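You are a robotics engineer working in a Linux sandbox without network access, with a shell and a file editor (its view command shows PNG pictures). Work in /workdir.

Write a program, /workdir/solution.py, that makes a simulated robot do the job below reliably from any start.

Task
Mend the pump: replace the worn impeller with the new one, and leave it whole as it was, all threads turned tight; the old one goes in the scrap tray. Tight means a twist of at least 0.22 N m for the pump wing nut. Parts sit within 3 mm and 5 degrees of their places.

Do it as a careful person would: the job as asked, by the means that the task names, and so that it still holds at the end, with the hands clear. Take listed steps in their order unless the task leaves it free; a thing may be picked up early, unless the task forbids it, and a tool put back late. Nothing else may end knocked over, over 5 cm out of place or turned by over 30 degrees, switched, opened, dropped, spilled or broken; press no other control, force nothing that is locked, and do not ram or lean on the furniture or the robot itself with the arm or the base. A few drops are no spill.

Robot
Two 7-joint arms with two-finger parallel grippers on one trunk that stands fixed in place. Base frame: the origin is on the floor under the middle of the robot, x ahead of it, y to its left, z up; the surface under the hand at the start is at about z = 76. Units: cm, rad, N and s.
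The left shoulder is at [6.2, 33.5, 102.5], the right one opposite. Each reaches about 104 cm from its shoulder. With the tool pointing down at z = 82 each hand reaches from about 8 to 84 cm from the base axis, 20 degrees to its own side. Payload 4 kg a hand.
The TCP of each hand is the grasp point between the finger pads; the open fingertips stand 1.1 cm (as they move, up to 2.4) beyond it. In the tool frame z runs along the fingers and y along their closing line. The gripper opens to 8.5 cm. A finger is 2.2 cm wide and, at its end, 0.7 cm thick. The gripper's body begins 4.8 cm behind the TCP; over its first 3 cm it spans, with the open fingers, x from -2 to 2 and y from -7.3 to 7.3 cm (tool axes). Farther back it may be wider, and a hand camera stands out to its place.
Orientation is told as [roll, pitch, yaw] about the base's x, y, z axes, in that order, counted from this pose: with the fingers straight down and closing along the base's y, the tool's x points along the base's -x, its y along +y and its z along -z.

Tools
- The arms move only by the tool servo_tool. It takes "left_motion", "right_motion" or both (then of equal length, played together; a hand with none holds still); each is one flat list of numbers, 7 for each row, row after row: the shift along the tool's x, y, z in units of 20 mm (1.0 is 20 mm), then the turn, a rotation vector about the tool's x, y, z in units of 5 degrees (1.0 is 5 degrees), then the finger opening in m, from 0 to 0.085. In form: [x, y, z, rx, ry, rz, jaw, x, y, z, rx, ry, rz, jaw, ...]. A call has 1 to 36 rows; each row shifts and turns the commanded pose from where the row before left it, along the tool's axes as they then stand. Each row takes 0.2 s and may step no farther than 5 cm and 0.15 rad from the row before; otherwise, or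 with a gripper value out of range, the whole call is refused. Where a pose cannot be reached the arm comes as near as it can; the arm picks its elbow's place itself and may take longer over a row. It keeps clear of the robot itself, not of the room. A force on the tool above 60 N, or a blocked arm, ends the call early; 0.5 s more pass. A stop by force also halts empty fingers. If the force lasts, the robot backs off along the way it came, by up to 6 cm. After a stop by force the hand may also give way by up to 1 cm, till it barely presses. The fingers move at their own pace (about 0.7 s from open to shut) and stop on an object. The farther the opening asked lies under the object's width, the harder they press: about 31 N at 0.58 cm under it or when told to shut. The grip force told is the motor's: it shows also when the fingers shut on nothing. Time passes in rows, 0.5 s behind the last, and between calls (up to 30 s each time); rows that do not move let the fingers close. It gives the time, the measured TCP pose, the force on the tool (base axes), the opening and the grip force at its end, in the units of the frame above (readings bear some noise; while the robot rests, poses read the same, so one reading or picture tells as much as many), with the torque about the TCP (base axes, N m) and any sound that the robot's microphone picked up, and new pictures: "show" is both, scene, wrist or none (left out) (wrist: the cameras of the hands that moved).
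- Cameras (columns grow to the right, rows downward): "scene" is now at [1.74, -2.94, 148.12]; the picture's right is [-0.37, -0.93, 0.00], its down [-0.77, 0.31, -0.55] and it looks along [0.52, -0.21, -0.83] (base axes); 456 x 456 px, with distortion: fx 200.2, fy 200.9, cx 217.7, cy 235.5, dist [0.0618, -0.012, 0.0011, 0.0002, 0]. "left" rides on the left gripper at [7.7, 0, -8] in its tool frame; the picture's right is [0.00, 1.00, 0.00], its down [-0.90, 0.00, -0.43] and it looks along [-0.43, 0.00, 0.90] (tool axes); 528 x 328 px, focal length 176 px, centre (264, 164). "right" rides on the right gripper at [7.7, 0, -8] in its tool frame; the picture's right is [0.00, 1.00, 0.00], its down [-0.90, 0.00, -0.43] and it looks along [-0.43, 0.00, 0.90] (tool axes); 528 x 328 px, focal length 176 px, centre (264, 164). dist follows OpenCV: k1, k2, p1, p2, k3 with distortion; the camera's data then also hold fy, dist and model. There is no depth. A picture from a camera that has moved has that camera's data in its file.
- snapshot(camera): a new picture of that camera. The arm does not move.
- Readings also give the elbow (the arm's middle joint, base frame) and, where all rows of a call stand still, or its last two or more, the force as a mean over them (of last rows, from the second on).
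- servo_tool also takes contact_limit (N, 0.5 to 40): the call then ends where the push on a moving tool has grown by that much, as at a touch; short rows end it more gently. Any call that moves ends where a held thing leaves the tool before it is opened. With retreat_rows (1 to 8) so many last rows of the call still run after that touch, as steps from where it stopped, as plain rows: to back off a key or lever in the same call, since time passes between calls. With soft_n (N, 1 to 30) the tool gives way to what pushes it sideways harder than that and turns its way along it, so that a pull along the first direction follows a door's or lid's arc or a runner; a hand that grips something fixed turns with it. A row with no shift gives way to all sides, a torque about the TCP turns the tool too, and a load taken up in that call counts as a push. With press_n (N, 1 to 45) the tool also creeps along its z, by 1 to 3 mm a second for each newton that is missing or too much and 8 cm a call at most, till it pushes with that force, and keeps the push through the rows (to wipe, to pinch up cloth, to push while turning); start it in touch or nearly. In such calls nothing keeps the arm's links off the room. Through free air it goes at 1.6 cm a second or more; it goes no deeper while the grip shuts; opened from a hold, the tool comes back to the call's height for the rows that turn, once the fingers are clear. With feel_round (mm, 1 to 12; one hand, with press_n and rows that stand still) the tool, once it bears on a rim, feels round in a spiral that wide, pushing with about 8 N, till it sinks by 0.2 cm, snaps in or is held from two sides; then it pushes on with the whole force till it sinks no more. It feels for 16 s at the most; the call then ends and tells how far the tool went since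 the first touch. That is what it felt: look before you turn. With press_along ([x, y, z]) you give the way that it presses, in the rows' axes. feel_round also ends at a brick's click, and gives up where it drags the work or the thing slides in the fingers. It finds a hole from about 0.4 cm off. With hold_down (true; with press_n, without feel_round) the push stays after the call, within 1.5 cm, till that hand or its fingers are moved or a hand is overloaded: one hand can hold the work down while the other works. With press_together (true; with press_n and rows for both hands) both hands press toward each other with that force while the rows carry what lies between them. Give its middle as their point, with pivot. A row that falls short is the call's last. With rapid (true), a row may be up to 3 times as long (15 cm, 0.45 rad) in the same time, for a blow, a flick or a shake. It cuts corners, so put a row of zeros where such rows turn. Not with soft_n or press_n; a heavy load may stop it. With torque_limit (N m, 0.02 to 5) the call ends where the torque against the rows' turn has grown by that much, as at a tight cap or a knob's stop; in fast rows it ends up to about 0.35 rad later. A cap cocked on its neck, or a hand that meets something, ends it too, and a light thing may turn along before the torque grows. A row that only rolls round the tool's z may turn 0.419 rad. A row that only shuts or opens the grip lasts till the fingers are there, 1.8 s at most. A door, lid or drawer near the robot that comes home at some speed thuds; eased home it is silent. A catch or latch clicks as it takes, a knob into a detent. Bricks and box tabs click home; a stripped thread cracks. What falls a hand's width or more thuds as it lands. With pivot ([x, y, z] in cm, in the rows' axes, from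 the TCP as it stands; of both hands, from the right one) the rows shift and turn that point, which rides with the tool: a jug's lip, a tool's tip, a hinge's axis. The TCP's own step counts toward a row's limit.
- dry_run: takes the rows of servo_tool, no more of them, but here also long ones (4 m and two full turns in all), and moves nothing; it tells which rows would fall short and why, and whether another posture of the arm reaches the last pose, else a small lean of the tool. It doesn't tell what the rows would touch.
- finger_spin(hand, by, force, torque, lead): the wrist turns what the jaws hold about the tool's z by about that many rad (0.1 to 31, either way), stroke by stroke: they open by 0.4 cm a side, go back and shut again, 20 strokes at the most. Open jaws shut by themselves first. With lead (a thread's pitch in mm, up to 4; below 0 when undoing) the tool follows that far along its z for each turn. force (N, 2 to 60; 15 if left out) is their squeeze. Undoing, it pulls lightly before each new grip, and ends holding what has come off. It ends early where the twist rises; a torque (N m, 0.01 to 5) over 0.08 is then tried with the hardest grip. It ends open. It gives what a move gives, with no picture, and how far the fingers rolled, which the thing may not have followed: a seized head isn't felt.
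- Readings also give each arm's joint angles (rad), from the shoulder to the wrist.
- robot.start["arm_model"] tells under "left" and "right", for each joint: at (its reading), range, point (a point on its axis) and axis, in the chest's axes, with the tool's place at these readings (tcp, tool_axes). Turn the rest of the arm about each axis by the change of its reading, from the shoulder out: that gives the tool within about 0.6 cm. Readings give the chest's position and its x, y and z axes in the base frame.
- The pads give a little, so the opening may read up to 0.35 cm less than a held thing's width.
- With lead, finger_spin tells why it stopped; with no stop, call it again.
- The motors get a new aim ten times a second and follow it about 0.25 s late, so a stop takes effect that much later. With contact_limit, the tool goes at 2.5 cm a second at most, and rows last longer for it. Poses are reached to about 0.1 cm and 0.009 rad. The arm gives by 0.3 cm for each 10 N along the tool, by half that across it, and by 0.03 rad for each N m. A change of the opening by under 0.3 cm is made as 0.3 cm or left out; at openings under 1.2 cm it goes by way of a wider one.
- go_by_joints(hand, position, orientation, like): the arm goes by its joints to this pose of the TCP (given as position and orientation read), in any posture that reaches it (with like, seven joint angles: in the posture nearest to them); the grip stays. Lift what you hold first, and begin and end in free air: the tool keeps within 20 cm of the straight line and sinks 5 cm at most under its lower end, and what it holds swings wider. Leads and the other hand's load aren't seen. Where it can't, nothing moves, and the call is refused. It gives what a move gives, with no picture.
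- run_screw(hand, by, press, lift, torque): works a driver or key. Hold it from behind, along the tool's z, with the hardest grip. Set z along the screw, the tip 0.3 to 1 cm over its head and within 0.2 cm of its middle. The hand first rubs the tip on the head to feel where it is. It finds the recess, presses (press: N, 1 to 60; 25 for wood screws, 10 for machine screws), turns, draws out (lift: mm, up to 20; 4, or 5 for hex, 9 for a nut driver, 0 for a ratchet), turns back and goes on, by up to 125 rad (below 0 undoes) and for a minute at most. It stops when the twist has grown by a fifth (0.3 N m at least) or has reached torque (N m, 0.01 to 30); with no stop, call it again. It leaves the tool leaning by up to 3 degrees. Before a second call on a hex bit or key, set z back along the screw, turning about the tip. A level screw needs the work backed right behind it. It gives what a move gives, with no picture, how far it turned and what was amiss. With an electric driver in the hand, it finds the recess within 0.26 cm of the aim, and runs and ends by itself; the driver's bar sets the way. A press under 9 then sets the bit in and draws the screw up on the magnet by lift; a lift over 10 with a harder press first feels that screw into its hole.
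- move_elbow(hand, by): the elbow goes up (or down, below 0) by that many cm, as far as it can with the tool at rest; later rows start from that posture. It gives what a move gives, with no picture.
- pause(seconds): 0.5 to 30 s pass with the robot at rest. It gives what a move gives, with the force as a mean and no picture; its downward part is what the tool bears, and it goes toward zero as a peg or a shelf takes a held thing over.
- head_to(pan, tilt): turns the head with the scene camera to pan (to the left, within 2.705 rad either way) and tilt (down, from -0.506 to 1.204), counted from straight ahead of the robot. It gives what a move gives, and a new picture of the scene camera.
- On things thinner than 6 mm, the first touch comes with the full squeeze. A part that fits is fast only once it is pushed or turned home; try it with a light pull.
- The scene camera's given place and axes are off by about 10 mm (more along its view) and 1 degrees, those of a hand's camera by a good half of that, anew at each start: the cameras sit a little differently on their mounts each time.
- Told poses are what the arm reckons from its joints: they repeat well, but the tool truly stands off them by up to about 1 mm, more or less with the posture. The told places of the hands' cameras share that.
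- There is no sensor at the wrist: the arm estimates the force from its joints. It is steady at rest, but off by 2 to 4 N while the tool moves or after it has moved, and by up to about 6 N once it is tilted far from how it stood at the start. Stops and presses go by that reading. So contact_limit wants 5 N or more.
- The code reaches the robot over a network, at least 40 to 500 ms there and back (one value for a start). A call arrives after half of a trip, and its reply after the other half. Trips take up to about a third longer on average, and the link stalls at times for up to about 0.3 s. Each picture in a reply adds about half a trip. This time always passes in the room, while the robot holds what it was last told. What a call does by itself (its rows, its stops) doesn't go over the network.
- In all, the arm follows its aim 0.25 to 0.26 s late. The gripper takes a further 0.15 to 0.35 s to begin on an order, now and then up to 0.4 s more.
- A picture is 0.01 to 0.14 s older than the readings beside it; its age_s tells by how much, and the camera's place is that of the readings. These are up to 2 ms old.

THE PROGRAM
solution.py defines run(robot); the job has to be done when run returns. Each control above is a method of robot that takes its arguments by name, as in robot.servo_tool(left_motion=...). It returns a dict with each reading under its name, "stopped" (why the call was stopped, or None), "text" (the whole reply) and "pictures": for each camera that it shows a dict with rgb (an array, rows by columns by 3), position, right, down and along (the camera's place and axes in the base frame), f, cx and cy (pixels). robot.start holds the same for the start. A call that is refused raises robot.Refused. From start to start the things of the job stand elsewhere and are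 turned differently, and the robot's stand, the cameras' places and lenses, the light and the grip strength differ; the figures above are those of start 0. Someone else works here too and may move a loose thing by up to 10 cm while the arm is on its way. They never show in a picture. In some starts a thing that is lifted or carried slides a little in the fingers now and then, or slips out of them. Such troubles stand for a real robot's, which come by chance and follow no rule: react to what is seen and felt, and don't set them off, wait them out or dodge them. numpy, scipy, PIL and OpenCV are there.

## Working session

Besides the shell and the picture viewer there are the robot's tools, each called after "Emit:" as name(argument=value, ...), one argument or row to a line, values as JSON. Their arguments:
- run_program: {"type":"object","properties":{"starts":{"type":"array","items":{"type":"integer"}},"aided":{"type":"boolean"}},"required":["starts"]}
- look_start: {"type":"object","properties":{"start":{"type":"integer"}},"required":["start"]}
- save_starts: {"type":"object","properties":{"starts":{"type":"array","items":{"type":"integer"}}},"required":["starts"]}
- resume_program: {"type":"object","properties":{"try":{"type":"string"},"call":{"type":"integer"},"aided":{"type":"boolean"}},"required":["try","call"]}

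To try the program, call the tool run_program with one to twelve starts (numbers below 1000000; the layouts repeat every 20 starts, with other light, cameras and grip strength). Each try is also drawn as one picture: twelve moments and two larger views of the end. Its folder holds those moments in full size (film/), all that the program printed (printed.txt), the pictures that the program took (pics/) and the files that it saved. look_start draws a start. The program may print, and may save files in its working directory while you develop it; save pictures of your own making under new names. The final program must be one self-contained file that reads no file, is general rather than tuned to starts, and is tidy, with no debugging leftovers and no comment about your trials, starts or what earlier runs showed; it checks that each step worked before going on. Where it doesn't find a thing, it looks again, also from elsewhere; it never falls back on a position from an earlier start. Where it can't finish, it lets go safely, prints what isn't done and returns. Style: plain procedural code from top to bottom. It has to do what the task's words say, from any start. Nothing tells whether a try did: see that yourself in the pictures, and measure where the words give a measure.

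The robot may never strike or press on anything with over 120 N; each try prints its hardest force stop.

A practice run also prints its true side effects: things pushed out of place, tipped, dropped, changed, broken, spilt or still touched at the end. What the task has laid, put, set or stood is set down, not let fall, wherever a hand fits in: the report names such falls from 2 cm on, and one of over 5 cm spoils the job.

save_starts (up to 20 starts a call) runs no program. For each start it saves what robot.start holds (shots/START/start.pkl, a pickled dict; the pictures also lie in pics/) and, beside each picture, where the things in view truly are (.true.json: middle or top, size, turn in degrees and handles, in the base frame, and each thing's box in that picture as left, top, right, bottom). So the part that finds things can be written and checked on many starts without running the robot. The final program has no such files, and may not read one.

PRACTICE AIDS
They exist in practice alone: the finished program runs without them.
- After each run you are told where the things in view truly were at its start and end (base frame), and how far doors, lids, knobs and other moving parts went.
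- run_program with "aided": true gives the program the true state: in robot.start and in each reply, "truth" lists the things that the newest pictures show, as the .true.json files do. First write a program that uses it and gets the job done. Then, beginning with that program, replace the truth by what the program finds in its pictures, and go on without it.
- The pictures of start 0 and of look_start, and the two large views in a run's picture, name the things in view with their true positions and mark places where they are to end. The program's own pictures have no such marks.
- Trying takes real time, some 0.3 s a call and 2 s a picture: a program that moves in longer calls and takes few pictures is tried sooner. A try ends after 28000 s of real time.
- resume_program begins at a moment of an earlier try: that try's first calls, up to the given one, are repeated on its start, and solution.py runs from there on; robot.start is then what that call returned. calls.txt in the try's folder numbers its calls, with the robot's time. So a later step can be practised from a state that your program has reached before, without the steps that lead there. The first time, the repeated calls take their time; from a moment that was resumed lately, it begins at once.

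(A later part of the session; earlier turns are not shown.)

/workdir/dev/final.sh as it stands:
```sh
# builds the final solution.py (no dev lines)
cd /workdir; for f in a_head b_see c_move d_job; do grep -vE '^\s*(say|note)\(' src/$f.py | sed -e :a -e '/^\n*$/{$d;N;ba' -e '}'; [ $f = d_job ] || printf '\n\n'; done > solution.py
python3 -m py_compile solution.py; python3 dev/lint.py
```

Emit:
run_program(
  starts=[22,27,28],
  aided=true,
)

```text
start 22: the program ran to its end; ended at 851 s after 389 calls; force stops 0; side effects: none; picture: runs/041_start22/film.png
truly, at the start (base frame, cm): new impeller middle [38.8, -35.6, 77.4], turned 56.0 degrees; strainer cover middle [53.0, -27.5, 90.8], turned -90.0 degrees; pump wing nut middle [53.0, -20.7, 90.9], turned -90.0 degrees; pump wing nut middle [53.0, -34.3, 90.9], turned -90.0 degrees; scrap tray top [54.2, -48.6, 76.4], turned -93.0 degrees; spare sump pump middle [54.3, -27.5, 83.4], turned -90.0 degrees; labels drawer middle [75.6, -0.7, 123.9], slid to 0.0 (shut 0.0, open 11.2); pump leaflet middle [73.8, -4.8, 89.3], turned -91.0 degrees; scrap tray middle [54.2, -48.6, 77.1], turned -93.0 degrees; seed tin middle [73.3, 0.6, 135.8], turned -87.0 degrees; aster drawer middle [75.6, 9.8, 130.1], slid to -0.0 (shut 0.0, open 11.2); can press ram middle [78.8, -35.0, 121.1], slid to -0.0 (shut 0.0, open 13.0); dill drawer middle [75.6, -0.7, 136.3], slid to -0.0 (shut 0.0, open 11.2); seed tin middle [73.3, 21.6, 123.4], turned -91.0 degrees; seed tin middle [73.3, 11.1, 135.8], turned -91.0 degrees; marigold drawer middle [75.6, 20.3, 123.9], slid to 0.0 (shut 0.0, open 11.2)
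truly, at the end (base frame, cm): new impeller middle [38.8, -35.6, 77.4], turned 56.0 degrees; strainer cover middle [53.0, -27.5, 90.8], turned -92.0 degrees; pump wing nut middle [53.2, -20.7, 90.9], turned -142.0 degrees; pump wing nut middle [52.8, -34.3, 90.9], turned -141.0 degrees; scrap tray top [54.2, -48.6, 76.4], turned -93.0 degrees; spare sump pump middle [54.3, -27.5, 83.4], turned -92.0 degrees; pump leaflet middle [73.8, -4.8, 89.3], turned -91.0 degrees; scrap tray middle [54.2, -48.6, 77.1], turned -93.0 degrees; can press ram middle [78.8, -35.0, 121.1], slid to -0.0 (shut 0.0, open 13.0); plant label middle [74.2, -1.0, 122.8], turned -92.0 degrees; plant label middle [74.2, 2.0, 122.8], turned -87.0 degrees; labels drawer middle [75.6, -0.7, 123.9], slid to 0.0 (shut 0.0, open 11.2); poppy drawer middle [75.6, 30.8, 123.9], slid to -0.0 (shut 0.0, open 11.2); oily rag middle [58.0, 33.9, 76.7], its own corners [[45.7, 45.1, 76.5], [45.9, 24.3, 76.3], [69.6, 22.0, 76.3], [70.2, 45.7, 76.5]], 85% lying open; seed tin middle [73.3, 21.6, 123.4], turned -91.0 degrees; seed tin middle [73.3, 21.6, 129.6], turned -92.0 degrees
truly, parts that move: labels drawer slides from 0 (shut) to 112 (open) mm: 0 at the start, 0 to 0 on the way, 0 at the end; aster drawer slides from 0 (shut) to 112 (open) mm: -0 at the start, -0 to -0 on the way, -0 at the end; can press ram slides from 0 (shut) to 130 (open) mm: -0 at the start, -0 to -0 on the way, -0 at the end; dill drawer slides from 0 (shut) to 112 (open) mm: -0 at the start, -0 to -0 on the way, -0 at the end; marigold drawer slides from 0 (shut) to 112 (open) mm: 0 at the start, 0 to 0 on the way, 0 at the end; poppy drawer slides from 0 (shut) to 112 (open) mm: -0 at the start, -0 to -0 on the way, -0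 at the end
1 x=38/0.68/p-90 x=32/0.61/p-90 x=37/0.65/p-90 x=34/0.75/p-90 x=39/0.69/p-90 x=43/0.66/p-91 x=49/0.61/p-91
-1 x=33/0.60/p-91 x=38/0.70/p-91 x=52/0.79/p-91 x=36/0.60/p-91 x=49/0.56/p-91 x=49/0.71/p-91 x=50/0.63/p-92

start 27: the program ran to its end; ended at 733 s after 381 calls; force stops 0; side effects: none; picture: runs/041_start27/film.png
truly, at the start (base frame, cm): new impeller middle [47.0, -2.9, 77.4], turned 24.0 degrees; strainer cover middle [53.0, -17.5, 90.8], turned -90.0 degrees; pump wing nut middle [53.0, -10.7, 90.9], turned -90.0 degrees; pump wing nut middle [53.0, -24.3, 90.9], turned -90.0 degrees; scrap tray top [55.0, -39.2, 76.4], turned -115.0 degrees; labels drawer middle [75.6, 9.2, 123.9], slid to 0.0 (shut 0.0, open 11.2); seed tin middle [73.3, 21.0, 123.4], turned -87.0 degrees; sunflower drawer middle [75.6, 19.7, 123.9], slid to 0.0 (shut 0.0, open 11.2); zinnia drawer middle [75.6, 9.2, 130.1], slid to 0.0 (shut 0.0, open 11.2); seed tin middle [73.3, 21.0, 129.6], turned -88.0 degrees; aster drawer middle [75.6, 19.7, 130.1], slid to -0.0 (shut 0.0, open 11.2); spare sump pump middle [54.3, -17.5, 83.4], turned -90.0 degrees; pump leaflet middle [73.7, 5.2, 89.3], turned -88.0 degrees; scrap tray middle [55.0, -39.2, 77.1], turned -115.0 degrees; seed tin middle [73.3, 31.5, 123.4], turned -91.0 degrees; marigold drawer middle [75.6, 30.2, 123.9], slid to 0.0 (shut 0.0, open 11.2)
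truly, at the end (base frame, cm): new impeller middle [47.0, -2.9, 77.4], turned 24.0 degrees; strainer cover middle [53.0, -17.5, 90.8], turned -90.0 degrees; pump wing nut middle [53.0, -10.7, 90.9], turned -125.0 degrees; pump wing nut middle [52.9, -24.3, 90.9], turned -142.0 degrees; scrap tray top [55.0, -39.2, 76.4], turned -115.0 degrees; spare sump pump middle [54.3, -17.6, 83.4], turned -90.0 degrees; pump leaflet middle [73.7, 5.2, 89.3], turned -88.0 degrees; scrap tray middle [55.0, -39.2, 77.1], turned -115.0 degrees; seed tin middle [73.3, 42.0, 123.4], turned -92.0 degrees; can press ram middle [78.8, -25.0, 121.1], slid to -0.0 (shut 0.0, open 13.0); seed tin middle [73.3, 31.5, 123.4], turned -91.0 degrees; plant label middle [74.2, 9.0, 122.8], turned -92.0 degrees; poppy drawer middle [75.6, 40.7, 123.9], slid to -0.0 (shut 0.0, open 11.2); seed tin middle [73.3, 42.0, 129.6], turned -92.0 degrees; plant label middle [74.2, 12.0, 122.8], turned -87.0 degrees; seed tin middle [73.3, 31.5, 129.6], turned -92.0 degrees
truly, parts that move: labels drawer slides from 0 (shut) to 112 (open) mm: 0 at the start, 0 to 0 on the way, 0 at the end; sunflower drawer slides from 0 (shut) to 112 (open) mm: 0 at the start, 0 to 0 on the way, 0 at the end; zinnia drawer slides from 0 (shut) to 112 (open) mm: 0 at the start, 0 to 0 on the way, 0 at the end; aster drawer slides from 0 (shut) to 112 (open) mm: -0 at the start, -0 to -0 on the way, -0 at the end; marigold drawer slides from 0 (shut) to 112 (open) mm: 0 at the start, 0 to 0 on the way, 0 at the end; poppy drawer slides from 0 (shut) to 112 (open) mm: -0 at the start, -0 to -0 on the way, -0 at the end; can press ram slides from 0 (shut) to 130 (open) mm: -0 at the start, -0 to -0 on the way, -0 at the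 end; onion drawer slides from 0 (shut) to 112 (open) mm: -0 at the start, -0 to -0 on the way, -0 at the end
1 x=37/0.66/p-90 x=36/0.61/p-90 x=34/0.55/p-90 x=39/0.60/p-90 x=39/0.63/p-90 x=45/0.64/p-90 x=52/0.73/p-90
-1 x=40/0.49/p-90 x=37/0.80/p-90 x=34/0.68/p-90 x=31/0.65/p-90 x=28/0.58/p-90 x=44/0.85/p-90 x=35/0.54/p-90

start 28: the program ran to its end; ended at 743 s after 421 calls; force stops 0; side effects: none; picture: runs/041_start28/film.png
truly, at the start (base frame, cm): new impeller middle [41.8, -35.7, 77.4], turned 36.0 degrees; strainer cover middle [53.0, -17.5, 90.8], turned -90.0 degrees; pump wing nut middle [53.0, -10.7, 90.9], turned -90.0 degrees; pump wing nut middle [53.0, -24.3, 90.9], turned -90.0 degrees; scrap tray top [67.9, -35.0, 76.4], turned -97.0 degrees; plant label middle [74.2, 12.0, 122.8], turned -87.0 degrees; labels drawer middle [75.6, 9.2, 123.9], slid to 0.0 (shut 0.0, open 11.2); seed tin middle [73.3, 10.6, 129.6], turned -90.0 degrees; pump leaflet middle [73.6, 6.5, 89.3], turned -90.0 degrees; seed tin middle [73.3, 21.1, 123.4], turned -87.0 degrees; sunflower drawer middle [75.6, 19.7, 123.9], slid to 0.0 (shut 0.0, open 11.2); zinnia drawer middle [75.6, 9.2, 130.1], slid to 0.0 (shut 0.0, open 11.2); spare sump pump middle [54.3, -17.5, 83.4], turned -90.0 degrees; dill drawer middle [75.6, 9.2, 136.3], slid to -0.0 (shut 0.0, open 11.2); can press ram middle [78.8, -25.0, 121.1], slid to -0.0 (shut 0.0, open 13.0)
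truly, at the end (base frame, cm): new impeller middle [41.8, -35.7, 77.4], turned 36.0 degrees; strainer cover middle [53.0, -17.6, 90.8], turned -92.0 degrees; pump wing nut middle [53.2, -10.8, 90.9], turned -132.0 degrees; pump wing nut middle [52.8, -24.3, 90.9], turned -141.0 degrees; scrap tray top [67.9, -35.0, 76.4], turned -97.0 degrees; spare sump pump middle [54.3, -17.6, 83.4], turned -92.0 degrees; pump leaflet middle [73.6, 6.5, 89.3], turned -90.0 degrees; scrap tray middle [67.9, -35.0, 77.1], turned -97.0 degrees; can press ram middle [78.8, -25.0, 121.1], slid to -0.0 (shut 0.0, open 13.0); plant label middle [74.2, 9.0, 122.8], turned -92.0 degrees; plant label middle [74.2, 12.0, 122.8], turned -87.0 degrees; labels drawer middle [75.6, 9.2, 123.9], slid to 0.0 (shut 0.0, open 11.2); oily rag middle [58.0, 43.9, 76.7], its own corners [[45.7, 55.1, 76.5], [45.9, 34.3, 76.3], [69.6, 32.0, 76.3], [70.2, 55.7, 76.5]], 85% lying open; seed tin middle [73.3, 21.1, 123.4], turned -87.0 degrees; seed tin middle [73.3, 21.1, 129.6], turned -88.0 degrees; seed tin middle [73.3, 10.6, 129.6], turned -90.0 degrees
truly, parts that move: labels drawer slides from 0 (shut) to 112 (open) mm: 0 at the start, 0 to 0 on the way, 0 at the end; sunflower drawer slides from 0 (shut) to 112 (open) mm: 0 at the start, 0 to 0 on the way, 0 at the end; zinnia drawer slides from 0 (shut) to 112 (open) mm: 0 at the start, 0 to 0 on the way, 0 at the end; dill drawer slides from 0 (shut) to 112 (open) mm: -0 at the start, -0 to -0 on the way, -0 at the end; can press ram slides from 0 (shut) to 130 (open) mm: -0 at the start, -0 to -0 on the way, -0 at the end
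1 x=47/0.52/p-90 x=55/0.62/p-90 x=46/0.52/p-91 x=48/0.69/p-91 x=55/0.59/p-91 x=49/0.57/p-91 x=49/0.63/p-91
-1 x=42/0.57/p-91 x=40/0.58/p-91 x=43/0.80/p-91 x=46/0.58/p-91 x=45/0.61/p-91 x=46/0.85/p-92 x=40/0.61/p-92
```

```bash
cd /workdir; bash dev/final.sh; cmp solution.py dev/final_v6.py && md5sum solution.py; tail -22 solution.py
```

```text
unused top: set()
long lines: [] lines 1425
0a48048986705716cde5587d04893565  solution.py

def run(robot):
    state.update(robot=robot, reading=robot.start, jaw=8.5, held=None, tried=[], at={}, calibrated=False,
                 pump=standing(FIRST_LOOK, BENCH), strokes={nut['name']: 0 for nut in NUTS})
    steps = [(take_off_nut, NUTS[0]), (take_off_nut, NUTS[1]), (take_off_cover,), (scrap_worn_impeller,),
             (put_in_new_impeller,), (put_on_cover,), (put_on_nut, NUTS[0]), (put_on_nut, NUTS[1])]
    failures = (Trouble, Mishap, robot.Refused)
    try:
        park_left_hand()
        ease_arm([46, -26, 112])
        calibrate()
        survey()
        while steps:
            until_done(steps[0])
            steps.pop(0)
        print('The pump is mended.')
    except failures as trouble:
        print(f'Stopped: {trouble}. Not done:', ', '.join(map(title, steps)))
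    try:
        free_hand()
    except failures as trouble:
        print(f'The hand could not be brought clear: {trouble}.')
```

Emit:
run_program(
  starts=[30,31,32,33,34,35,36,37,38,39],
  aided=false,
)

```text
start 30: the program ran to its end; ended at 1264 s after 553 calls; force stops 0; side effects: none; picture: runs/042_start30/film.png
truly, at the start (base frame, cm): new impeller middle [51.5, -32.9, 77.4], turned 72.0 degrees; strainer cover middle [53.0, -17.5, 90.8], turned -90.0 degrees; pump wing nut middle [53.0, -10.7, 90.9], turned -90.0 degrees; pump wing nut middle [53.0, -24.3, 90.9], turned -90.0 degrees; scrap tray top [69.7, -30.9, 76.4], turned -99.0 degrees; labels drawer middle [75.6, 9.2, 123.9], slid to 0.0 (shut 0.0, open 11.2); seed tin middle [73.3, 21.0, 123.4], turned -87.0 degrees; seed tin middle [73.3, 10.5, 129.6], turned -90.0 degrees; pump leaflet middle [73.6, 6.5, 89.3], turned -90.0 degrees; sunflower drawer middle [75.6, 19.7, 123.9], slid to 0.0 (shut 0.0, open 11.2); zinnia drawer middle [75.6, 9.2, 130.1], slid to 0.0 (shut 0.0, open 11.2); spare sump pump middle [54.3, -17.5, 83.4], turned -90.0 degrees; dill drawer middle [75.6, 9.2, 136.3], slid to -0.0 (shut 0.0, open 11.2); marigold drawer middle [75.6, 30.2, 123.9], slid to 0.0 (shut 0.0, open 11.2); basil drawer middle [75.6, 19.7, 136.3], slid to -0.0 (shut 0.0, open 11.2); onion drawer middle [75.6, 30.2, 130.1], slid to -0.0 (shut 0.0, open 11.2)
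truly, at the end (base frame, cm): new impeller middle [53.1, -17.5, 88.7], turned 89.0 degrees; strainer cover middle [53.1, -17.5, 90.8], turned -92.0 degrees; pump wing nut middle [53.2, -10.7, 90.9], turned -83.0 degrees; pump wing nut middle [52.9, -24.3, 90.9], turned -76.0 degrees; worn impeller middle [68.6, -30.6, 77.8], turned 64.0 degrees; scrap tray top [69.7, -30.9, 76.4], turned -99.0 degrees; spare sump pump middle [54.4, -17.5, 83.4], turned -91.0 degrees; can press ram middle [78.8, -25.0, 121.1], slid to -0.0 (shut 0.0, open 13.0); scrap tray middle [69.7, -30.9, 77.1], turned -99.0 degrees; seed tin middle [73.3, 42.0, 123.4], turned -92.0 degrees; seed tin middle [73.3, 31.5, 123.4], turned -91.0 degrees; poppy drawer middle [75.6, 40.7, 123.9], slid to -0.0 (shut 0.0, open 11.2); seed tin middle [73.3, 42.0, 129.6], turned -92.0 degrees; seed tin middle [73.3, 31.5, 129.6], turned -92.0 degrees; marigold drawer middle [75.6, 30.2, 123.9], slid to 0.0 (shut 0.0, open 11.2); oily rag middle [58.0, 43.9, 76.7], its own corners [[45.7, 55.1, 76.5], [45.9, 34.3, 76.3], [69.6, 32.0, 76.3], [70.2, 55.7, 76.5]], 85% lying open
truly, parts that move: labels drawer slides from 0 (shut) to 112 (open) mm: 0 at the start, 0 to 0 on the way, 0 at the end; sunflower drawer slides from 0 (shut) to 112 (open) mm: 0 at the start, 0 to 0 on the way, 0 at the end; zinnia drawer slides from 0 (shut) to 112 (open) mm: 0 at the start, 0 to 0 on the way, 0 at the end; dill drawer slides from 0 (shut) to 112 (open) mm: -0 at the start, -0 to -0 on the way, -0 at the end; marigold drawer slides from 0 (shut) to 112 (open) mm: 0 at the start, 0 to 0 on the way, 0 at the end; basil drawer slides from 0 (shut) to 112 (open) mm: -0 at the start, -0 to -0 on the way, -0 at the end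; onion drawer slides from 0 (shut) to 112 (open) mm: -0 at the start, -0 to -0 on the way, -0 at the end; chard drawer slides from 0 (shut) to 112 (open) mm: 0 at the start, 0 to 0 on the way, 0 at the end
Once more, put on nut (first wing nut): the fingers do not get round the first wing nut.
The first wing nut bore a twist of 0.57 N m.
Once more, put on nut (second wing nut): stopped in row 14 (right hand): the held thing left the tool.
Once more, put on nut (second wing nut): the second wing nut is not in the fingers.
The second wing nut bore a twist of 0.88 N m.
The pump is mended.

start 31: the program ran to its end; ended at 1067 s after 462 calls; force stops 0; side effects: none; picture: runs/042_start31/film.png
truly, at the start (base frame, cm): new impeller middle [39.6, -21.7, 77.4], turned -60.0 degrees; strainer cover middle [53.0, -17.5, 90.8], turned -90.0 degrees; pump wing nut middle [53.0, -10.7, 90.9], turned -90.0 degrees; pump wing nut middle [53.0, -24.3, 90.9], turned -90.0 degrees; scrap tray top [73.3, -27.8, 76.4], turned -90.0 degrees; plant label middle [74.2, 12.0, 122.8], turned -87.0 degrees; labels drawer middle [75.6, 9.2, 123.9], slid to 0.0 (shut 0.0, open 11.2); pump leaflet middle [73.6, 6.5, 89.3], turned -90.0 degrees; zinnia drawer middle [75.6, 9.2, 130.1], slid to 0.0 (shut 0.0, open 11.2); sunflower drawer middle [75.6, 19.7, 123.9], slid to 0.0 (shut 0.0, open 11.2); spare sump pump middle [54.3, -17.5, 83.4], turned -90.0 degrees; dill drawer middle [75.6, 9.2, 136.3], slid to -0.0 (shut 0.0, open 11.2); seed tin middle [73.3, 21.1, 135.8], turned -91.0 degrees; can press ram middle [78.8, -25.0, 121.1], slid to -0.0 (shut 0.0, open 13.0); basil drawer middle [75.6, 19.7, 136.3], slid to -0.0 (shut 0.0, open 11.2); onion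 drawer middle [75.6, 30.3, 130.1], slid to -0.0 (shut 0.0, open 11.2)
truly, at the end (base frame, cm): new impeller middle [53.0, -17.5, 88.7], turned -150.0 degrees; strainer cover middle [53.0, -17.5, 90.8], turned -90.0 degrees; pump wing nut middle [53.0, -10.7, 90.9], turned -64.0 degrees; pump wing nut middle [53.0, -24.3, 90.9], turned -69.0 degrees; worn impeller middle [72.3, -27.7, 77.8], turned 149.0 degrees; scrap tray top [73.3, -27.8, 76.4], turned -90.0 degrees; spare sump pump middle [54.3, -17.5, 83.4], turned -90.0 degrees; can press ram middle [78.8, -25.0, 121.1], slid to -0.0 (shut 0.0, open 13.0); seed tin middle [73.3, 42.1, 123.4], turned -92.0 degrees; scrap tray middle [73.3, -27.8, 77.1], turned -90.0 degrees; seed tin middle [73.3, 31.6, 123.4], turned -91.0 degrees; poppy drawer middle [75.6, 40.8, 123.9], slid to -0.0 (shut 0.0, open 11.2); seed tin middle [73.3, 42.1, 129.6], turned -92.0 degrees; seed tin middle [73.3, 31.6, 129.6], turned -92.0 degrees; marigold drawer middle [75.6, 30.3, 123.9], slid to 0.0 (shut 0.0, open 11.2); oily rag middle [58.0, 43.9, 76.7], its own corners [[45.7, 55.1, 76.5], [45.9, 34.3, 76.3], [69.6, 32.0, 76.3], [70.2, 55.7, 76.5]], 85% lying open
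truly, parts that move: labels drawer slides from 0 (shut) to 112 (open) mm: 0 at the start, 0 to 0 on the way, 0 at the end; zinnia drawer slides from 0 (shut) to 112 (open) mm: 0 at the start, 0 to 0 on the way, 0 at the end; sunflower drawer slides from 0 (shut) to 112 (open) mm: 0 at the start, 0 to 0 on the way, 0 at the end; dill drawer slides from 0 (shut) to 112 (open) mm: -0 at the start, -0 to -0 on the way, -0 at the end; can press ram slides from 0 (shut) to 130 (open) mm: -0 at the start, -0 to -0 on the way, -0 at the end; basil drawer slides from 0 (shut) to 112 (open) mm: -0 at the start, -0 to -0 on the way, -0 at the end; onion drawer slides from 0 (shut) to 112 (open) mm: -0 at the start, -0 to -0 on the way, -0 at the end; chard drawer slides from 0 (shut) to 112 (open) mm: 0 at the start, 0 to 0 on the way, 0 at the end
The first wing nut bore a twist of 0.77 N m.
The second wing nut bore a twist of 0.71 N m.
The pump is mended.

start 32: the program ran to its end; ended at 993 s after 460 calls; force stops 0; side effects: none; picture: runs/042_start32/film.png
truly, at the start (base frame, cm): new impeller middle [48.3, -39.0, 77.4], turned -74.0 degrees; strainer cover middle [53.0, -17.5, 90.8], turned -90.0 degrees; pump wing nut middle [53.0, -10.7, 90.9], turned -90.0 degrees; pump wing nut middle [53.0, -24.3, 90.9], turned -90.0 degrees; scrap tray top [63.7, -37.0, 76.4], turned 77.0 degrees; spare sump pump middle [54.3, -17.5, 83.4], turned -90.0 degrees; labels drawer middle [75.6, 9.2, 123.9], slid to 0.0 (shut 0.0, open 11.2); pump leaflet middle [73.6, 6.5, 89.3], turned -90.0 degrees; can press ram middle [78.8, -25.0, 121.1], slid to -0.0 (shut 0.0, open 13.0); seed tin middle [73.3, 10.5, 129.6], turned -90.0 degrees; zinnia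 drawer middle [75.6, 9.2, 130.1], slid to 0.0 (shut 0.0, open 11.2); seed tin middle [73.3, 21.0, 123.4], turned -87.0 degrees; sunflower drawer middle [75.6, 19.7, 123.9], slid to 0.0 (shut 0.0, open 11.2); seed tin middle [73.3, 21.0, 129.6], turned -88.0 degrees; aster drawer middle [75.6, 19.7, 130.1], slid to -0.0 (shut 0.0, open 11.2); scrap tray middle [63.7, -37.0, 77.1], turned 77.0 degrees
truly, at the end (base frame, cm): new impeller middle [53.0, -17.5, 88.7], turned -90.0 degrees; strainer cover middle [53.0, -17.5, 90.8], turned -90.0 degrees; pump wing nut middle [52.9, -10.7, 90.9], turned -68.0 degrees; pump wing nut middle [53.0, -24.3, 90.9], turned -84.0 degrees; worn impeller middle [63.5, -37.0, 77.8], turned 53.0 degrees; scrap tray top [63.7, -37.0, 76.4], turned 77.0 degrees; spare sump pump middle [54.3, -17.5, 83.4], turned -90.0 degrees; scrap tray middle [63.7, -37.0, 77.1], turned 77.0 degrees; can press ram middle [78.8, -25.0, 121.1], slid to -0.0 (shut 0.0, open 13.0); oily rag middle [58.0, 43.9, 76.7], its own corners [[45.7, 55.1, 76.5], [45.9, 34.3, 76.3], [69.6, 32.0, 76.3], [70.2, 55.7, 76.5]], 85% lying open; seed tin middle [73.3, 21.0, 123.4], turned -87.0 degrees; pump leaflet middle [73.6, 6.5, 89.3], turned -90.0 degrees; seed tin middle [73.3, 21.0, 129.6], turned -88.0 degrees; sunflower drawer middle [75.6, 19.7, 123.9], slid to 0.0 (shut 0.0, open 11.2); plant label middle [74.2, 9.0, 122.8], turned -92.0 degrees
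truly, parts that move: labels drawer slides from 0 (shut) to 112 (open) mm: 0 at the start, 0 to 0 on the way, 0 at the end; can press ram slides from 0 (shut) to 130 (open) mm: -0 at the start, -0 to -0 on the way, -0 at the end; zinnia drawer slides from 0 (shut) to 112 (open) mm: 0 at the start, 0 to 0 on the way, 0 at the end; sunflower drawer slides from 0 (shut) to 112 (open) mm: 0 at the start, 0 to 0 on the way, 0 at the end; aster drawer slides from 0 (shut) to 112 (open) mm: -0 at the start, -0 to -0 on the way, -0 at the end; boot dryer timer dial turns from 0 (shut) to 120 (open) degrees: 0 at the start, 0 to 0 on the way, 0 at the end
The first wing nut bore a twist of 0.60 N m.
The second wing nut bore a twist of 0.65 N m.
The pump is mended.

start 33: the program ran to its end; ended at 1152 s after 532 calls; force stops 0; side effects: none; picture: runs/042_start33/film.png
truly, at the start (base frame, cm): new impeller middle [42.1, -39.5, 77.4], turned 138.0 degrees; strainer cover middle [53.0, -17.5, 90.8], turned -90.0 degrees; pump wing nut middle [53.0, -10.7, 90.9], turned -90.0 degrees; pump wing nut middle [53.0, -24.3, 90.9], turned -90.0 degrees; scrap tray top [71.2, -28.9, 76.4], turned -69.0 degrees; labels drawer middle [75.6, 9.2, 123.9], slid to 0.0 (shut 0.0, open 11.2); seed tin middle [73.3, 21.0, 123.4], turned -87.0 degrees; zinnia drawer middle [75.6, 9.2, 130.1], slid to 0.0 (shut 0.0, open 11.2); sunflower drawer middle [75.6, 19.7, 123.9], slid to 0.0 (shut 0.0, open 11.2); seed tin middle [73.3, 10.5, 135.8], turned -87.0 degrees; seed tin middle [73.3, 21.0, 129.6], turned -88.0 degrees; spare sump pump middle [54.3, -17.5, 83.4], turned -90.0 degrees; aster drawer middle [75.6, 19.7, 130.1], slid to -0.0 (shut 0.0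, open 11.2); dill drawer middle [75.6, 9.2, 136.3], slid to -0.0 (shut 0.0, open 11.2); can press ram middle [78.8, -25.0, 121.1], slid to -0.0 (shut 0.0, open 13.0); basil drawer middle [75.6, 19.7, 136.3], slid to -0.0 (shut 0.0, open 11.2)
truly, at the end (base frame, cm): new impeller middle [53.0, -17.5, 88.7], turned 149.0 degrees; strainer cover middle [53.0, -17.5, 90.8], turned -90.0 degrees; pump wing nut middle [53.0, -10.7, 90.9], turned -90.0 degrees; pump wing nut middle [52.9, -24.3, 90.9], turned -90.0 degrees; worn impeller middle [70.3, -28.9, 77.8], turned 46.0 degrees; scrap tray top [71.2, -28.9, 76.4], turned -69.0 degrees; spare sump pump middle [54.3, -17.5, 83.4], turned -90.0 degrees; can press ram middle [78.8, -25.0, 121.1], slid to -0.0 (shut 0.0, open 13.0); scrap tray middle [71.2, -28.9, 77.1], turned -69.0 degrees; marigold drawer middle [75.6, 30.2, 123.9], slid to 0.0 (shut 0.0, open 11.2); oily rag middle [58.0, 43.9, 76.7], its own corners [[45.7, 55.1, 76.5], [45.9, 34.3, 76.3], [69.6, 32.0, 76.3], [70.2, 55.7, 76.5]], 85% lying open; pump leaflet middle [73.7, 3.6, 89.3], turned -91.0 degrees; seed tin middle [73.3, 21.0, 123.4], turned -87.0 degrees; seed tin middle [73.3, 21.0, 129.6], turned -88.0 degrees; sunflower drawer middle [75.6, 19.7, 123.9], slid to 0.0 (shut 0.0, open 11.2); plant label middle [74.2, 9.0, 122.8], turned -92.0 degrees
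truly, parts that move: labels drawer slides from 0 (shut) to 112 (open) mm: 0 at the start, 0 to 0 on the way, 0 at the end; zinnia drawer slides from 0 (shut) to 112 (open) mm: 0 at the start, 0 to 0 on the way, 0 at the end; sunflower drawer slides from 0 (shut) to 112 (open) mm: 0 at the start, 0 to 0 on the way, 0 at the end; aster drawer slides from 0 (shut) to 112 (open) mm: -0 at the start, -0 to -0 on the way, -0 at the end; dill drawer slides from 0 (shut) to 112 (open) mm: -0 at the start, -0 to -0 on the way, -0 at the end; can press ram slides from 0 (shut) to 130 (open) mm: -0 at the start, -0 to -0 on the way, -0 at the end; basil drawer slides from 0 (shut) to 112 (open) mm: -0 at the start, -0 to -0 on the way, -0 at the end; marigold drawer slides from 0 (shut) to 112 (open) mm: 0 at the start, 0 to 0 on the way, 0 at the end
Once more, take off nut (second wing nut): stopped in row 16 (right hand): the held thing left the tool.
Once more, put on cover: the fingers do not get round the cover.
Once more, put on nut (first wing nut): stopped in row 4 (right hand): the held thing left the tool.
The first wing nut bore a twist of 0.69 N m.
The second wing nut bore a twist of 0.76 N m.
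The pump is mended.

start 34: the program ran to its end; ended at 1037 s after 467 calls; force stops 0; side effects: none; picture: runs/042_start34/film.png
truly, at the start (base frame, cm): new impeller middle [45.4, -37.3, 77.4], turned 45.0 degrees; strainer cover middle [53.0, -22.5, 90.8], turned -90.0 degrees; pump wing nut middle [53.0, -15.7, 90.9], turned -90.0 degrees; pump wing nut middle [53.0, -29.3, 90.9], turned -90.0 degrees; scrap tray top [60.4, -45.3, 76.4], turned -83.0 degrees; plant label middle [74.2, 4.0, 122.8], turned -92.0 degrees; plant label middle [74.2, 7.0, 122.8], turned -87.0 degrees; labels drawer middle [75.6, 4.3, 123.9], slid to 0.0 (shut 0.0, open 11.2); pump leaflet middle [73.0, 0.1, 89.3], turned -90.0 degrees; spare sump pump middle [54.3, -22.5, 83.4], turned -90.0 degrees; zinnia drawer middle [75.6, 4.3, 130.1], slid to 0.0 (shut 0.0, open 11.2); seed tin middle [73.3, 5.6, 135.8], turned -87.0 degrees; dill drawer middle [75.6, 4.3, 136.3], slid to -0.0 (shut 0.0, open 11.2); can press ram middle [78.8, -30.0, 121.1], slid to -0.0 (shut 0.0, open 13.0)
truly, at the end (base frame, cm): new impeller middle [53.0, -22.5, 88.7], turned 30.0 degrees; strainer cover middle [53.0, -22.5, 90.8], turned -90.0 degrees; pump wing nut middle [53.0, -15.7, 90.9], turned -69.0 degrees; pump wing nut middle [53.0, -29.3, 90.9], turned -70.0 degrees; worn impeller middle [60.5, -45.4, 77.8], turned -122.0 degrees; scrap tray top [60.4, -45.3, 76.4], turned -83.0 degrees; spare sump pump middle [54.3, -22.5, 83.4], turned -90.0 degrees; scrap tray middle [60.4, -45.3, 77.1], turned -83.0 degrees; can press ram middle [78.8, -30.0, 121.1], slid to -0.0 (shut 0.0, open 13.0); oily rag middle [58.0, 38.9, 76.7], its own corners [[45.7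, 50.1, 76.5], [45.9, 29.3, 76.3], [69.6, 27.0, 76.3], [70.2, 50.7, 76.5]], 85% lying open; pump leaflet middle [73.0, 0.1, 89.3], turned -90.0 degrees; seed tin middle [73.3, 16.1, 123.4], turned -87.0 degrees; plant label middle [74.2, 4.0, 122.8], turned -92.0 degrees
truly, parts that move: labels drawer slides from 0 (shut) to 112 (open) mm: 0 at the start, 0 to 0 on the way, 0 at the end; zinnia drawer slides from 0 (shut) to 112 (open) mm: 0 at the start, 0 to 0 on the way, 0 at the end; dill drawer slides from 0 (shut) to 112 (open) mm: -0 at the start, -0 to -0 on the way, -0 at the end; can press ram slides from 0 (shut) to 130 (open) mm: -0 at the start, -0 to -0 on the way, -0 at the end; boot dryer timer dial turns from 0 (shut) to 120 (open) degrees: 0 at the start, 0 to 0 on the way, 0 at the end
The first wing nut bore a twist of 0.62 N m.
The second wing nut bore a twist of 0.63 N m.
The pump is mended.

start 35: the program ran to its end; ended at 1402 s after 734 calls; force stops 0; side effects: none; picture: runs/042_start35/film.png
truly, at the start (base frame, cm): new impeller middle [54.8, -33.7, 77.4], turned 110.0 degrees; strainer cover middle [53.0, -17.5, 90.8], turned -90.0 degrees; pump wing nut middle [53.0, -10.7, 90.9], turned -90.0 degrees; pump wing nut middle [53.0, -24.3, 90.9], turned -90.0 degrees; scrap tray top [72.4, -32.2, 76.4], turned -94.0 degrees; labels drawer middle [75.6, 9.2, 123.9], slid to 0.0 (shut 0.0, open 11.2); spare sump pump middle [54.3, -17.5, 83.4], turned -90.0 degrees; pump leaflet middle [74.1, 7.4, 89.3], turned -89.0 degrees; sunflower drawer middle [75.6, 19.7, 123.9], slid to 0.0 (shut 0.0, open 11.2); seed tin middle [73.3, 10.5, 135.8], turned -87.0 degrees; seed tin middle [73.3, 21.0, 129.6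], turned -88.0 degrees; can press ram middle [78.8, -25.0, 121.1], slid to -0.0 (shut 0.0, open 13.0); dill drawer middle [75.6, 9.2, 136.3], slid to -0.0 (shut 0.0, open 11.2); aster drawer middle [75.6, 19.7, 130.1], slid to -0.0 (shut 0.0, open 11.2); seed tin middle [73.3, 21.0, 135.8], turned -91.0 degrees; seed tin middle [73.3, 31.5, 123.4], turned -91.0 degrees
truly, at the end (base frame, cm): new impeller middle [53.0, -17.5, 88.7], turned 89.0 degrees; strainer cover middle [53.0, -17.6, 90.8], turned -91.0 degrees; pump wing nut middle [53.0, -10.7, 90.9], turned -56.0 degrees; pump wing nut middle [53.0, -24.3, 90.9], turned -64.0 degrees; worn impeller middle [71.5, -32.0, 77.8], turned 59.0 degrees; scrap tray top [72.4, -32.2, 76.4], turned -94.0 degrees; spare sump pump middle [54.3, -17.5, 83.4], turned -90.0 degrees; can press ram middle [78.8, -25.0, 121.1], slid to -0.0 (shut 0.0, open 13.0); scrap tray middle [72.4, -32.2, 77.1], turned -94.0 degrees; seed tin middle [73.3, 31.5, 123.4], turned -91.0 degrees; seed tin middle [73.3, 31.5, 129.6], turned -92.0 degrees; marigold drawer middle [75.6, 30.2, 123.9], slid to 0.0 (shut 0.0, open 11.2); oily rag middle [58.0, 43.9, 76.7], its own corners [[45.7, 55.1, 76.5], [45.9, 34.3, 76.3], [69.6, 32.0, 76.3], [70.2, 55.7, 76.5]], 85% lying open; seed tin middle [73.3, 21.0, 123.4], turned -87.0 degrees; onion drawer middle [75.6, 30.2, 130.1], slid to -0.0 (shut 0.0, open 11.2); seed tin middle [73.3, 21.0, 129.6], turned -88.0 degrees
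truly, parts that move: labels drawer slides from 0 (shut) to 112 (open) mm: 0 at the start, 0 to 0 on the way, 0 at the end; sunflower drawer slides from 0 (shut) to 112 (open) mm: 0 at the start, 0 to 0 on the way, 0 at the end; can press ram slides from 0 (shut) to 130 (open) mm: -0 at the start, -0 to -0 on the way, -0 at the end; dill drawer slides from 0 (shut) to 112 (open) mm: -0 at the start, -0 to -0 on the way, -0 at the end; aster drawer slides from 0 (shut) to 112 (open) mm: -0 at the start, -0 to -0 on the way, -0 at the end; marigold drawer slides from 0 (shut) to 112 (open) mm: 0 at the start, 0 to 0 on the way, 0 at the end; onion drawer slides from 0 (shut) to 112 (open) mm: -0 at the start, -0 to -0 on the way, -0 at the end; boot dryer timer dial turns from 0 (shut) to 120 (open) degrees: 0 at the start, 0 to 0 on the way, 0 at the end
The first wing nut bore a twist of 0.51 N m.
The second wing nut bore a twist of 0.54 N m.
The pump is mended.

start 36: the program ran to its end; ended at 1072 s after 464 calls; force stops 0; side effects: none; picture: runs/042_start36/film.png
truly, at the start (base frame, cm): new impeller middle [50.0, -35.7, 77.4], turned -166.0 degrees; strainer cover middle [53.0, -17.5, 90.8], turned -90.0 degrees; pump wing nut middle [53.0, -10.7, 90.9], turned -90.0 degrees; pump wing nut middle [53.0, -24.3, 90.9], turned -90.0 degrees; scrap tray top [66.4, -34.5, 76.4], turned -81.0 degrees; plant label middle [74.2, 12.0, 122.8], turned -87.0 degrees; labels drawer middle [75.6, 9.2, 123.9], slid to 0.0 (shut 0.0, open 11.2); pump leaflet middle [73.6, 6.5, 89.3], turned -90.0 degrees; spare sump pump middle [54.3, -17.5, 83.4], turned -90.0 degrees; zinnia drawer middle [75.6, 9.2, 130.1], slid to 0.0 (shut 0.0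, open 11.2); sunflower drawer middle [75.6, 19.7, 123.9], slid to 0.0 (shut 0.0, open 11.2); dill drawer middle [75.6, 9.2, 136.3], slid to -0.0 (shut 0.0, open 11.2); can press ram middle [78.8, -25.0, 121.1], slid to -0.0 (shut 0.0, open 13.0); seed tin middle [73.3, 21.0, 135.8], turned -91.0 degrees; basil drawer middle [75.6, 19.7, 136.3], slid to -0.0 (shut 0.0, open 11.2)
truly, at the end (base frame, cm): new impeller middle [52.9, -17.5, 88.7], turned -151.0 degrees; strainer cover middle [52.9, -17.4, 90.8], turned -91.0 degrees; pump wing nut middle [53.0, -10.7, 90.9], turned -70.0 degrees; pump wing nut middle [52.9, -24.3, 90.9], turned -69.0 degrees; worn impeller middle [66.2, -34.4, 77.8], turned 59.0 degrees; scrap tray top [66.4, -34.5, 76.4], turned -81.0 degrees; spare sump pump middle [54.2, -17.5, 83.4], turned -91.0 degrees; scrap tray middle [66.4, -34.5, 77.1], turned -81.0 degrees; can press ram middle [78.8, -25.0, 121.1], slid to -0.0 (shut 0.0, open 13.0); seed tin middle [73.3, 31.5, 123.4], turned -91.0 degrees; marigold drawer middle [75.6, 30.2, 123.9], slid to 0.0 (shut 0.0, open 11.2); oily rag middle [58.0, 43.9, 76.7], its own corners [[45.7, 55.1, 76.5], [45.9, 34.3, 76.3], [69.6, 32.0, 76.3], [70.2, 55.7, 76.5]], 85% lying open; seed tin middle [73.3, 21.0, 123.4], turned -87.0 degrees; pump leaflet middle [73.6, 6.5, 89.3], turned -90.0 degrees; seed tin middle [73.3, 21.0, 129.6], turned -88.0 degrees; sunflower drawer middle [75.6, 19.7, 123.9], slid to 0.0 (shut 0.0, open 11.2)
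truly, parts that move: labels drawer slides from 0 (shut) to 112 (open) mm: 0 at the start, 0 to 0 on the way, 0 at the end; zinnia drawer slides from 0 (shut) to 112 (open) mm: 0 at the start, 0 to 0 on the way, 0 at the end; sunflower drawer slides from 0 (shut) to 112 (open) mm: 0 at the start, 0 to 0 on the way, 0 at the end; dill drawer slides from 0 (shut) to 112 (open) mm: -0 at the start, -0 to -0 on the way, -0 at the end; can press ram slides from 0 (shut) to 130 (open) mm: -0 at the start, -0 to -0 on the way, -0 at the end; basil drawer slides from 0 (shut) to 112 (open) mm: -0 at the start, -0 to -0 on the way, -0 at the end; boot dryer timer dial turns from 0 (shut) to 120 (open) degrees: 0 at the start, 0 to 0 on the way, 0 at the end; marigold drawer slides from 0 (shut) to 112 (open) mm: 0 at the start, 0 to 0 on the way, 0 at the end
The first wing nut bore a twist of 0.79 N m.
The second wing nut bore a twist of 0.60 N m.
The pump is mended.

start 37: the program ran to its end; ended at 1019 s after 470 calls; force stops 0; side effects: none; picture: runs/042_start37/film.png
truly, at the start (base frame, cm): new impeller middle [39.7, -41.7, 77.4], turned -166.0 degrees; strainer cover middle [53.0, -22.5, 90.8], turned -90.0 degrees; pump wing nut middle [53.0, -15.7, 90.9], turned -90.0 degrees; pump wing nut middle [53.0, -29.3, 90.9], turned -90.0 degrees; scrap tray top [54.1, -41.0, 76.4], turned -72.0 degrees; plant label middle [74.2, 4.0, 122.8], turned -92.0 degrees; plant label middle [74.2, 7.0, 122.8], turned -87.0 degrees; seed tin middle [73.3, 5.6, 129.6], turned -90.0 degrees; labels drawer middle [75.6, 4.3, 123.9], slid to 0.0 (shut 0.0, open 11.2); zinnia drawer middle [75.6, 4.3, 130.1], slid to 0.0 (shut 0.0, open 11.2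); seed tin middle [73.3, 5.6, 135.8], turned -87.0 degrees; seed tin middle [73.3, 16.1, 123.4], turned -87.0 degrees; spare sump pump middle [54.3, -22.5, 83.4], turned -90.0 degrees; seed tin middle [73.3, 16.1, 129.6], turned -88.0 degrees; dill drawer middle [75.6, 4.3, 136.3], slid to -0.0 (shut 0.0, open 11.2); sunflower drawer middle [75.6, 14.8, 123.9], slid to 0.0 (shut 0.0, open 11.2)
truly, at the end (base frame, cm): new impeller middle [53.1, -22.4, 88.7], turned -150.0 degrees; strainer cover middle [53.1, -22.3, 90.8], turned -90.0 degrees; pump wing nut middle [53.1, -15.6, 90.9], turned -74.0 degrees; pump wing nut middle [53.1, -29.2, 90.9], turned -80.0 degrees; worn impeller middle [53.7, -40.6, 77.8], turned -122.0 degrees; scrap tray top [54.1, -41.0, 76.4], turned -72.0 degrees; spare sump pump middle [54.4, -22.4, 83.4], turned -90.0 degrees; scrap tray middle [54.1, -41.0, 77.1], turned -72.0 degrees; can press ram middle [78.8, -30.0, 121.1], slid to -0.0 (shut 0.0, open 13.0); oily rag middle [58.0, 38.9, 76.7], its own corners [[45.7, 50.1, 76.5], [45.9, 29.3, 76.3], [69.6, 27.0, 76.3], [70.2, 50.7, 76.5]], 85% lying open; pump leaflet middle [74.1, -0.8, 89.3], turned -90.0 degrees; marigold drawer middle [75.6, 25.3, 123.9], slid to 0.0 (shut 0.0, open 11.2); seed tin middle [73.3, 16.1, 123.4], turned -87.0 degrees; plant label middle [74.2, 4.0, 122.8], turned -92.0 degrees
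truly, parts that move: labels drawer slides from 0 (shut) to 112 (open) mm: 0 at the start, 0 to 0 on the way, 0 at the end; zinnia drawer slides from 0 (shut) to 112 (open) mm: 0 at the start, 0 to 0 on the way, 0 at the end; dill drawer slides from 0 (shut) to 112 (open) mm: -0 at the start, -0 to -0 on the way, -0 at the end; sunflower drawer slides from 0 (shut) to 112 (open) mm: 0 at the start, 0 to 0 on the way, 0 at the end; marigold drawer slides from 0 (shut) to 112 (open) mm: 0 at the start, 0 to 0 on the way, 0 at the end; can press ram slides from 0 (shut) to 130 (open) mm: -0 at the start, -0 to -0 on the way, -0 at the end; boot dryer timer dial turns from 0 (shut) to 120 (open) degrees: 0 at the start, 0 to 0 on the way, 0 at the end
The first wing nut bore a twist of 0.55 N m.
The second wing nut bore a twist of 0.57 N m.
The pump is mended.

start 38: the program ran to its end; ended at 1151 s after 492 calls; force stops 0; side effects: none; picture: runs/042_start38/film.png
truly, at the start (base frame, cm): new impeller middle [47.3, -34.7, 77.4], turned -87.0 degrees; strainer cover middle [53.0, -17.5, 90.8], turned -90.0 degrees; pump wing nut middle [53.0, -10.7, 90.9], turned -90.0 degrees; pump wing nut middle [53.0, -24.3, 90.9], turned -90.0 degrees; scrap tray top [62.6, -37.5, 76.4], turned -56.0 degrees; plant label middle [74.2, 12.0, 122.8], turned -87.0 degrees; labels drawer middle [75.6, 9.2, 123.9], slid to 0.0 (shut 0.0, open 11.2); seed tin middle [73.3, 10.5, 129.6], turned -90.0 degrees; seed tin middle [73.3, 21.0, 123.4], turned -87.0 degrees; zinnia drawer middle [75.6, 9.2, 130.1], slid to 0.0 (shut 0.0, open 11.2); sunflower drawer middle [75.6, 19.7, 123.9], slid to 0.0 (shut 0.0, open 11.2); dill drawer middle [75.6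, 9.2, 136.3], slid to -0.0 (shut 0.0, open 11.2); pump leaflet middle [73.6, 6.1, 89.3], turned -91.0 degrees; spare sump pump middle [54.3, -17.5, 83.4], turned -90.0 degrees; basil drawer middle [75.6, 19.7, 136.3], slid to -0.0 (shut 0.0, open 11.2); can press ram middle [78.8, -25.0, 121.1], slid to -0.0 (shut 0.0, open 13.0)
truly, at the end (base frame, cm): new impeller middle [53.0, -17.5, 88.7], turned -150.0 degrees; strainer cover middle [53.0, -17.5, 90.8], turned -90.0 degrees; pump wing nut middle [53.0, -10.7, 90.9], turned 101.0 degrees; pump wing nut middle [53.0, -24.3, 90.9], turned -84.0 degrees; worn impeller middle [62.7, -37.5, 77.8], turned -121.0 degrees; scrap tray top [62.6, -37.5, 76.4], turned -56.0 degrees; spare sump pump middle [54.3, -17.5, 83.4], turned -90.0 degrees; scrap tray middle [62.6, -37.5, 77.1], turned -56.0 degrees; can press ram middle [78.8, -25.0, 121.1], slid to -0.0 (shut 0.0, open 13.0); seed tin middle [73.3, 31.5, 123.4], turned -91.0 degrees; seed tin middle [73.3, 31.5, 129.6], turned -92.0 degrees; marigold drawer middle [75.6, 30.2, 123.9], slid to 0.0 (shut 0.0, open 11.2); oily rag middle [58.0, 43.9, 76.7], its own corners [[45.7, 55.1, 76.5], [45.9, 34.3, 76.3], [69.6, 32.0, 76.3], [70.2, 55.7, 76.5]], 85% lying open; seed tin middle [73.3, 21.0, 123.4], turned -87.0 degrees; pump leaflet middle [73.6, 6.1, 89.3], turned -91.0 degrees; onion drawer middle [75.6, 30.2, 130.1], slid to -0.0 (shut 0.0, open 11.2)
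truly, parts that move: labels drawer slides from 0 (shut) to 112 (open) mm: 0 at the start, 0 to 0 on the way, 0 at the end; zinnia drawer slides from 0 (shut) to 112 (open) mm: 0 at the start, 0 to 0 on the way, 0 at the end; sunflower drawer slides from 0 (shut) to 112 (open) mm: 0 at the start, 0 to 0 on the way, 0 at the end; dill drawer slides from 0 (shut) to 112 (open) mm: -0 at the start, -0 to -0 on the way, -0 at the end; basil drawer slides from 0 (shut) to 112 (open) mm: -0 at the start, -0 to -0 on the way, -0 at the end; can press ram slides from 0 (shut) to 130 (open) mm: -0 at the start, -0 to -0 on the way, -0 at the end; boot dryer timer dial turns from 0 (shut) to 120 (open) degrees: 0 at the start, 0 to 0 on the way, 0 at the end; marigold drawer slides from 0 (shut) to 112 (open) mm: 0 at the start, 0 to 0 on the way, 0 at the end
The first wing nut bore a twist of 0.62 N m.
Once more, put on nut (second wing nut): the fingers do not get round the second wing nut.
The second wing nut bore a twist of 0.62 N m.
The pump is mended.

start 39: the program ran to its end; ended at 1133 s after 458 calls; force stops 0; side effects: none; picture: runs/042_start39/film.png
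truly, at the start (base frame, cm): new impeller middle [41.7, -43.2, 77.4], turned 95.0 degrees; strainer cover middle [53.0, -22.5, 90.8], turned -90.0 degrees; pump wing nut middle [53.0, -15.7, 90.9], turned -90.0 degrees; pump wing nut middle [53.0, -29.3, 90.9], turned -90.0 degrees; scrap tray top [63.7, -42.0, 76.4], turned -75.0 degrees; labels drawer middle [75.6, 4.3, 123.9], slid to 0.0 (shut 0.0, open 11.2); pump leaflet middle [73.3, 3.3, 89.3], turned -89.0 degrees; spare sump pump middle [54.3, -22.5, 83.4], turned -90.0 degrees; zinnia drawer middle [75.6, 4.3, 130.1], slid to 0.0 (shut 0.0, open 11.2); sunflower drawer middle [75.6, 14.8, 123.9], slid to 0.0 (shut 0.0, open 11.2); seed tin middle [73.3, 5.6, 135.8], turned -87.0 degrees; seed tin middle [73.3, 16.1, 129.6], turned -88.0 degrees; aster drawer middle [75.6, 14.8, 130.1], slid to -0.0 (shut 0.0, open 11.2); dill drawer middle [75.6, 4.3, 136.3], slid to -0.0 (shut 0.0, open 11.2); can press ram middle [78.8, -30.0, 121.1], slid to -0.0 (shut 0.0, open 13.0); seed tin middle [73.3, 26.6, 123.4], turned -91.0 degrees
truly, at the end (base frame, cm): new impeller middle [52.9, -22.5, 88.7], turned 89.0 degrees; strainer cover middle [52.9, -22.5, 90.8], turned -91.0 degrees; pump wing nut middle [53.1, -15.7, 90.9], turned -69.0 degrees; pump wing nut middle [52.8, -29.3, 90.9], turned -74.0 degrees; worn impeller middle [63.6, -41.8, 77.8], turned 59.0 degrees; scrap tray top [63.7, -42.0, 76.4], turned -75.0 degrees; spare sump pump middle [54.3, -22.5, 83.4], turned -91.0 degrees; scrap tray middle [63.7, -42.0, 77.1], turned -75.0 degrees; can press ram middle [78.8, -30.0, 121.1], slid to -0.0 (shut 0.0, open 13.0); seed tin middle [73.3, 26.6, 123.4], turned -91.0 degrees; oily rag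 middle [58.0, 38.9, 76.7], its own corners [[45.7, 50.1, 76.5], [45.9, 29.3, 76.3], [69.6, 27.0, 76.3], [70.2, 50.7, 76.5]], 85% lying open; marigold drawer middle [75.6, 25.3, 123.9], slid to 0.0 (shut 0.0, open 11.2); pump leaflet middle [73.3, 3.3, 89.3], turned -89.0 degrees; seed tin middle [73.3, 16.1, 123.4], turned -87.0 degrees; onion drawer middle [75.6, 25.3, 130.1], slid to -0.0 (shut 0.0, open 11.2); plant label middle [74.2, 4.0, 122.8], turned -92.0 degrees
truly, parts that move: labels drawer slides from 0 (shut) to 112 (open) mm: 0 at the start, 0 to 0 on the way, 0 at the end; zinnia drawer slides from 0 (shut) to 112 (open) mm: 0 at the start, 0 to 0 on the way, 0 at the end; sunflower drawer slides from 0 (shut) to 112 (open) mm: 0 at the start, 0 to 0 on the way, 0 at the end; aster drawer slides from 0 (shut) to 112 (open) mm: -0 at the start, -0 to -0 on the way, -0 at the end; dill drawer slides from 0 (shut) to 112 (open) mm: -0 at the start, -0 to -0 on the way, -0 at the end; can press ram slides from 0 (shut) to 130 (open) mm: -0 at the start, -0 to -0 on the way, -0 at the end; marigold drawer slides from 0 (shut) to 112 (open) mm: 0 at the start, 0 to 0 on the way, 0 at the end; onion drawer slides from 0 (shut) to 112 (open) mm: -0 at the start, -0 to -0 on the way, -0 at the end
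The first wing nut bore a twist of 0.75 N m.
The second wing nut bore a twist of 0.70 N m.
The pump is mended.
```

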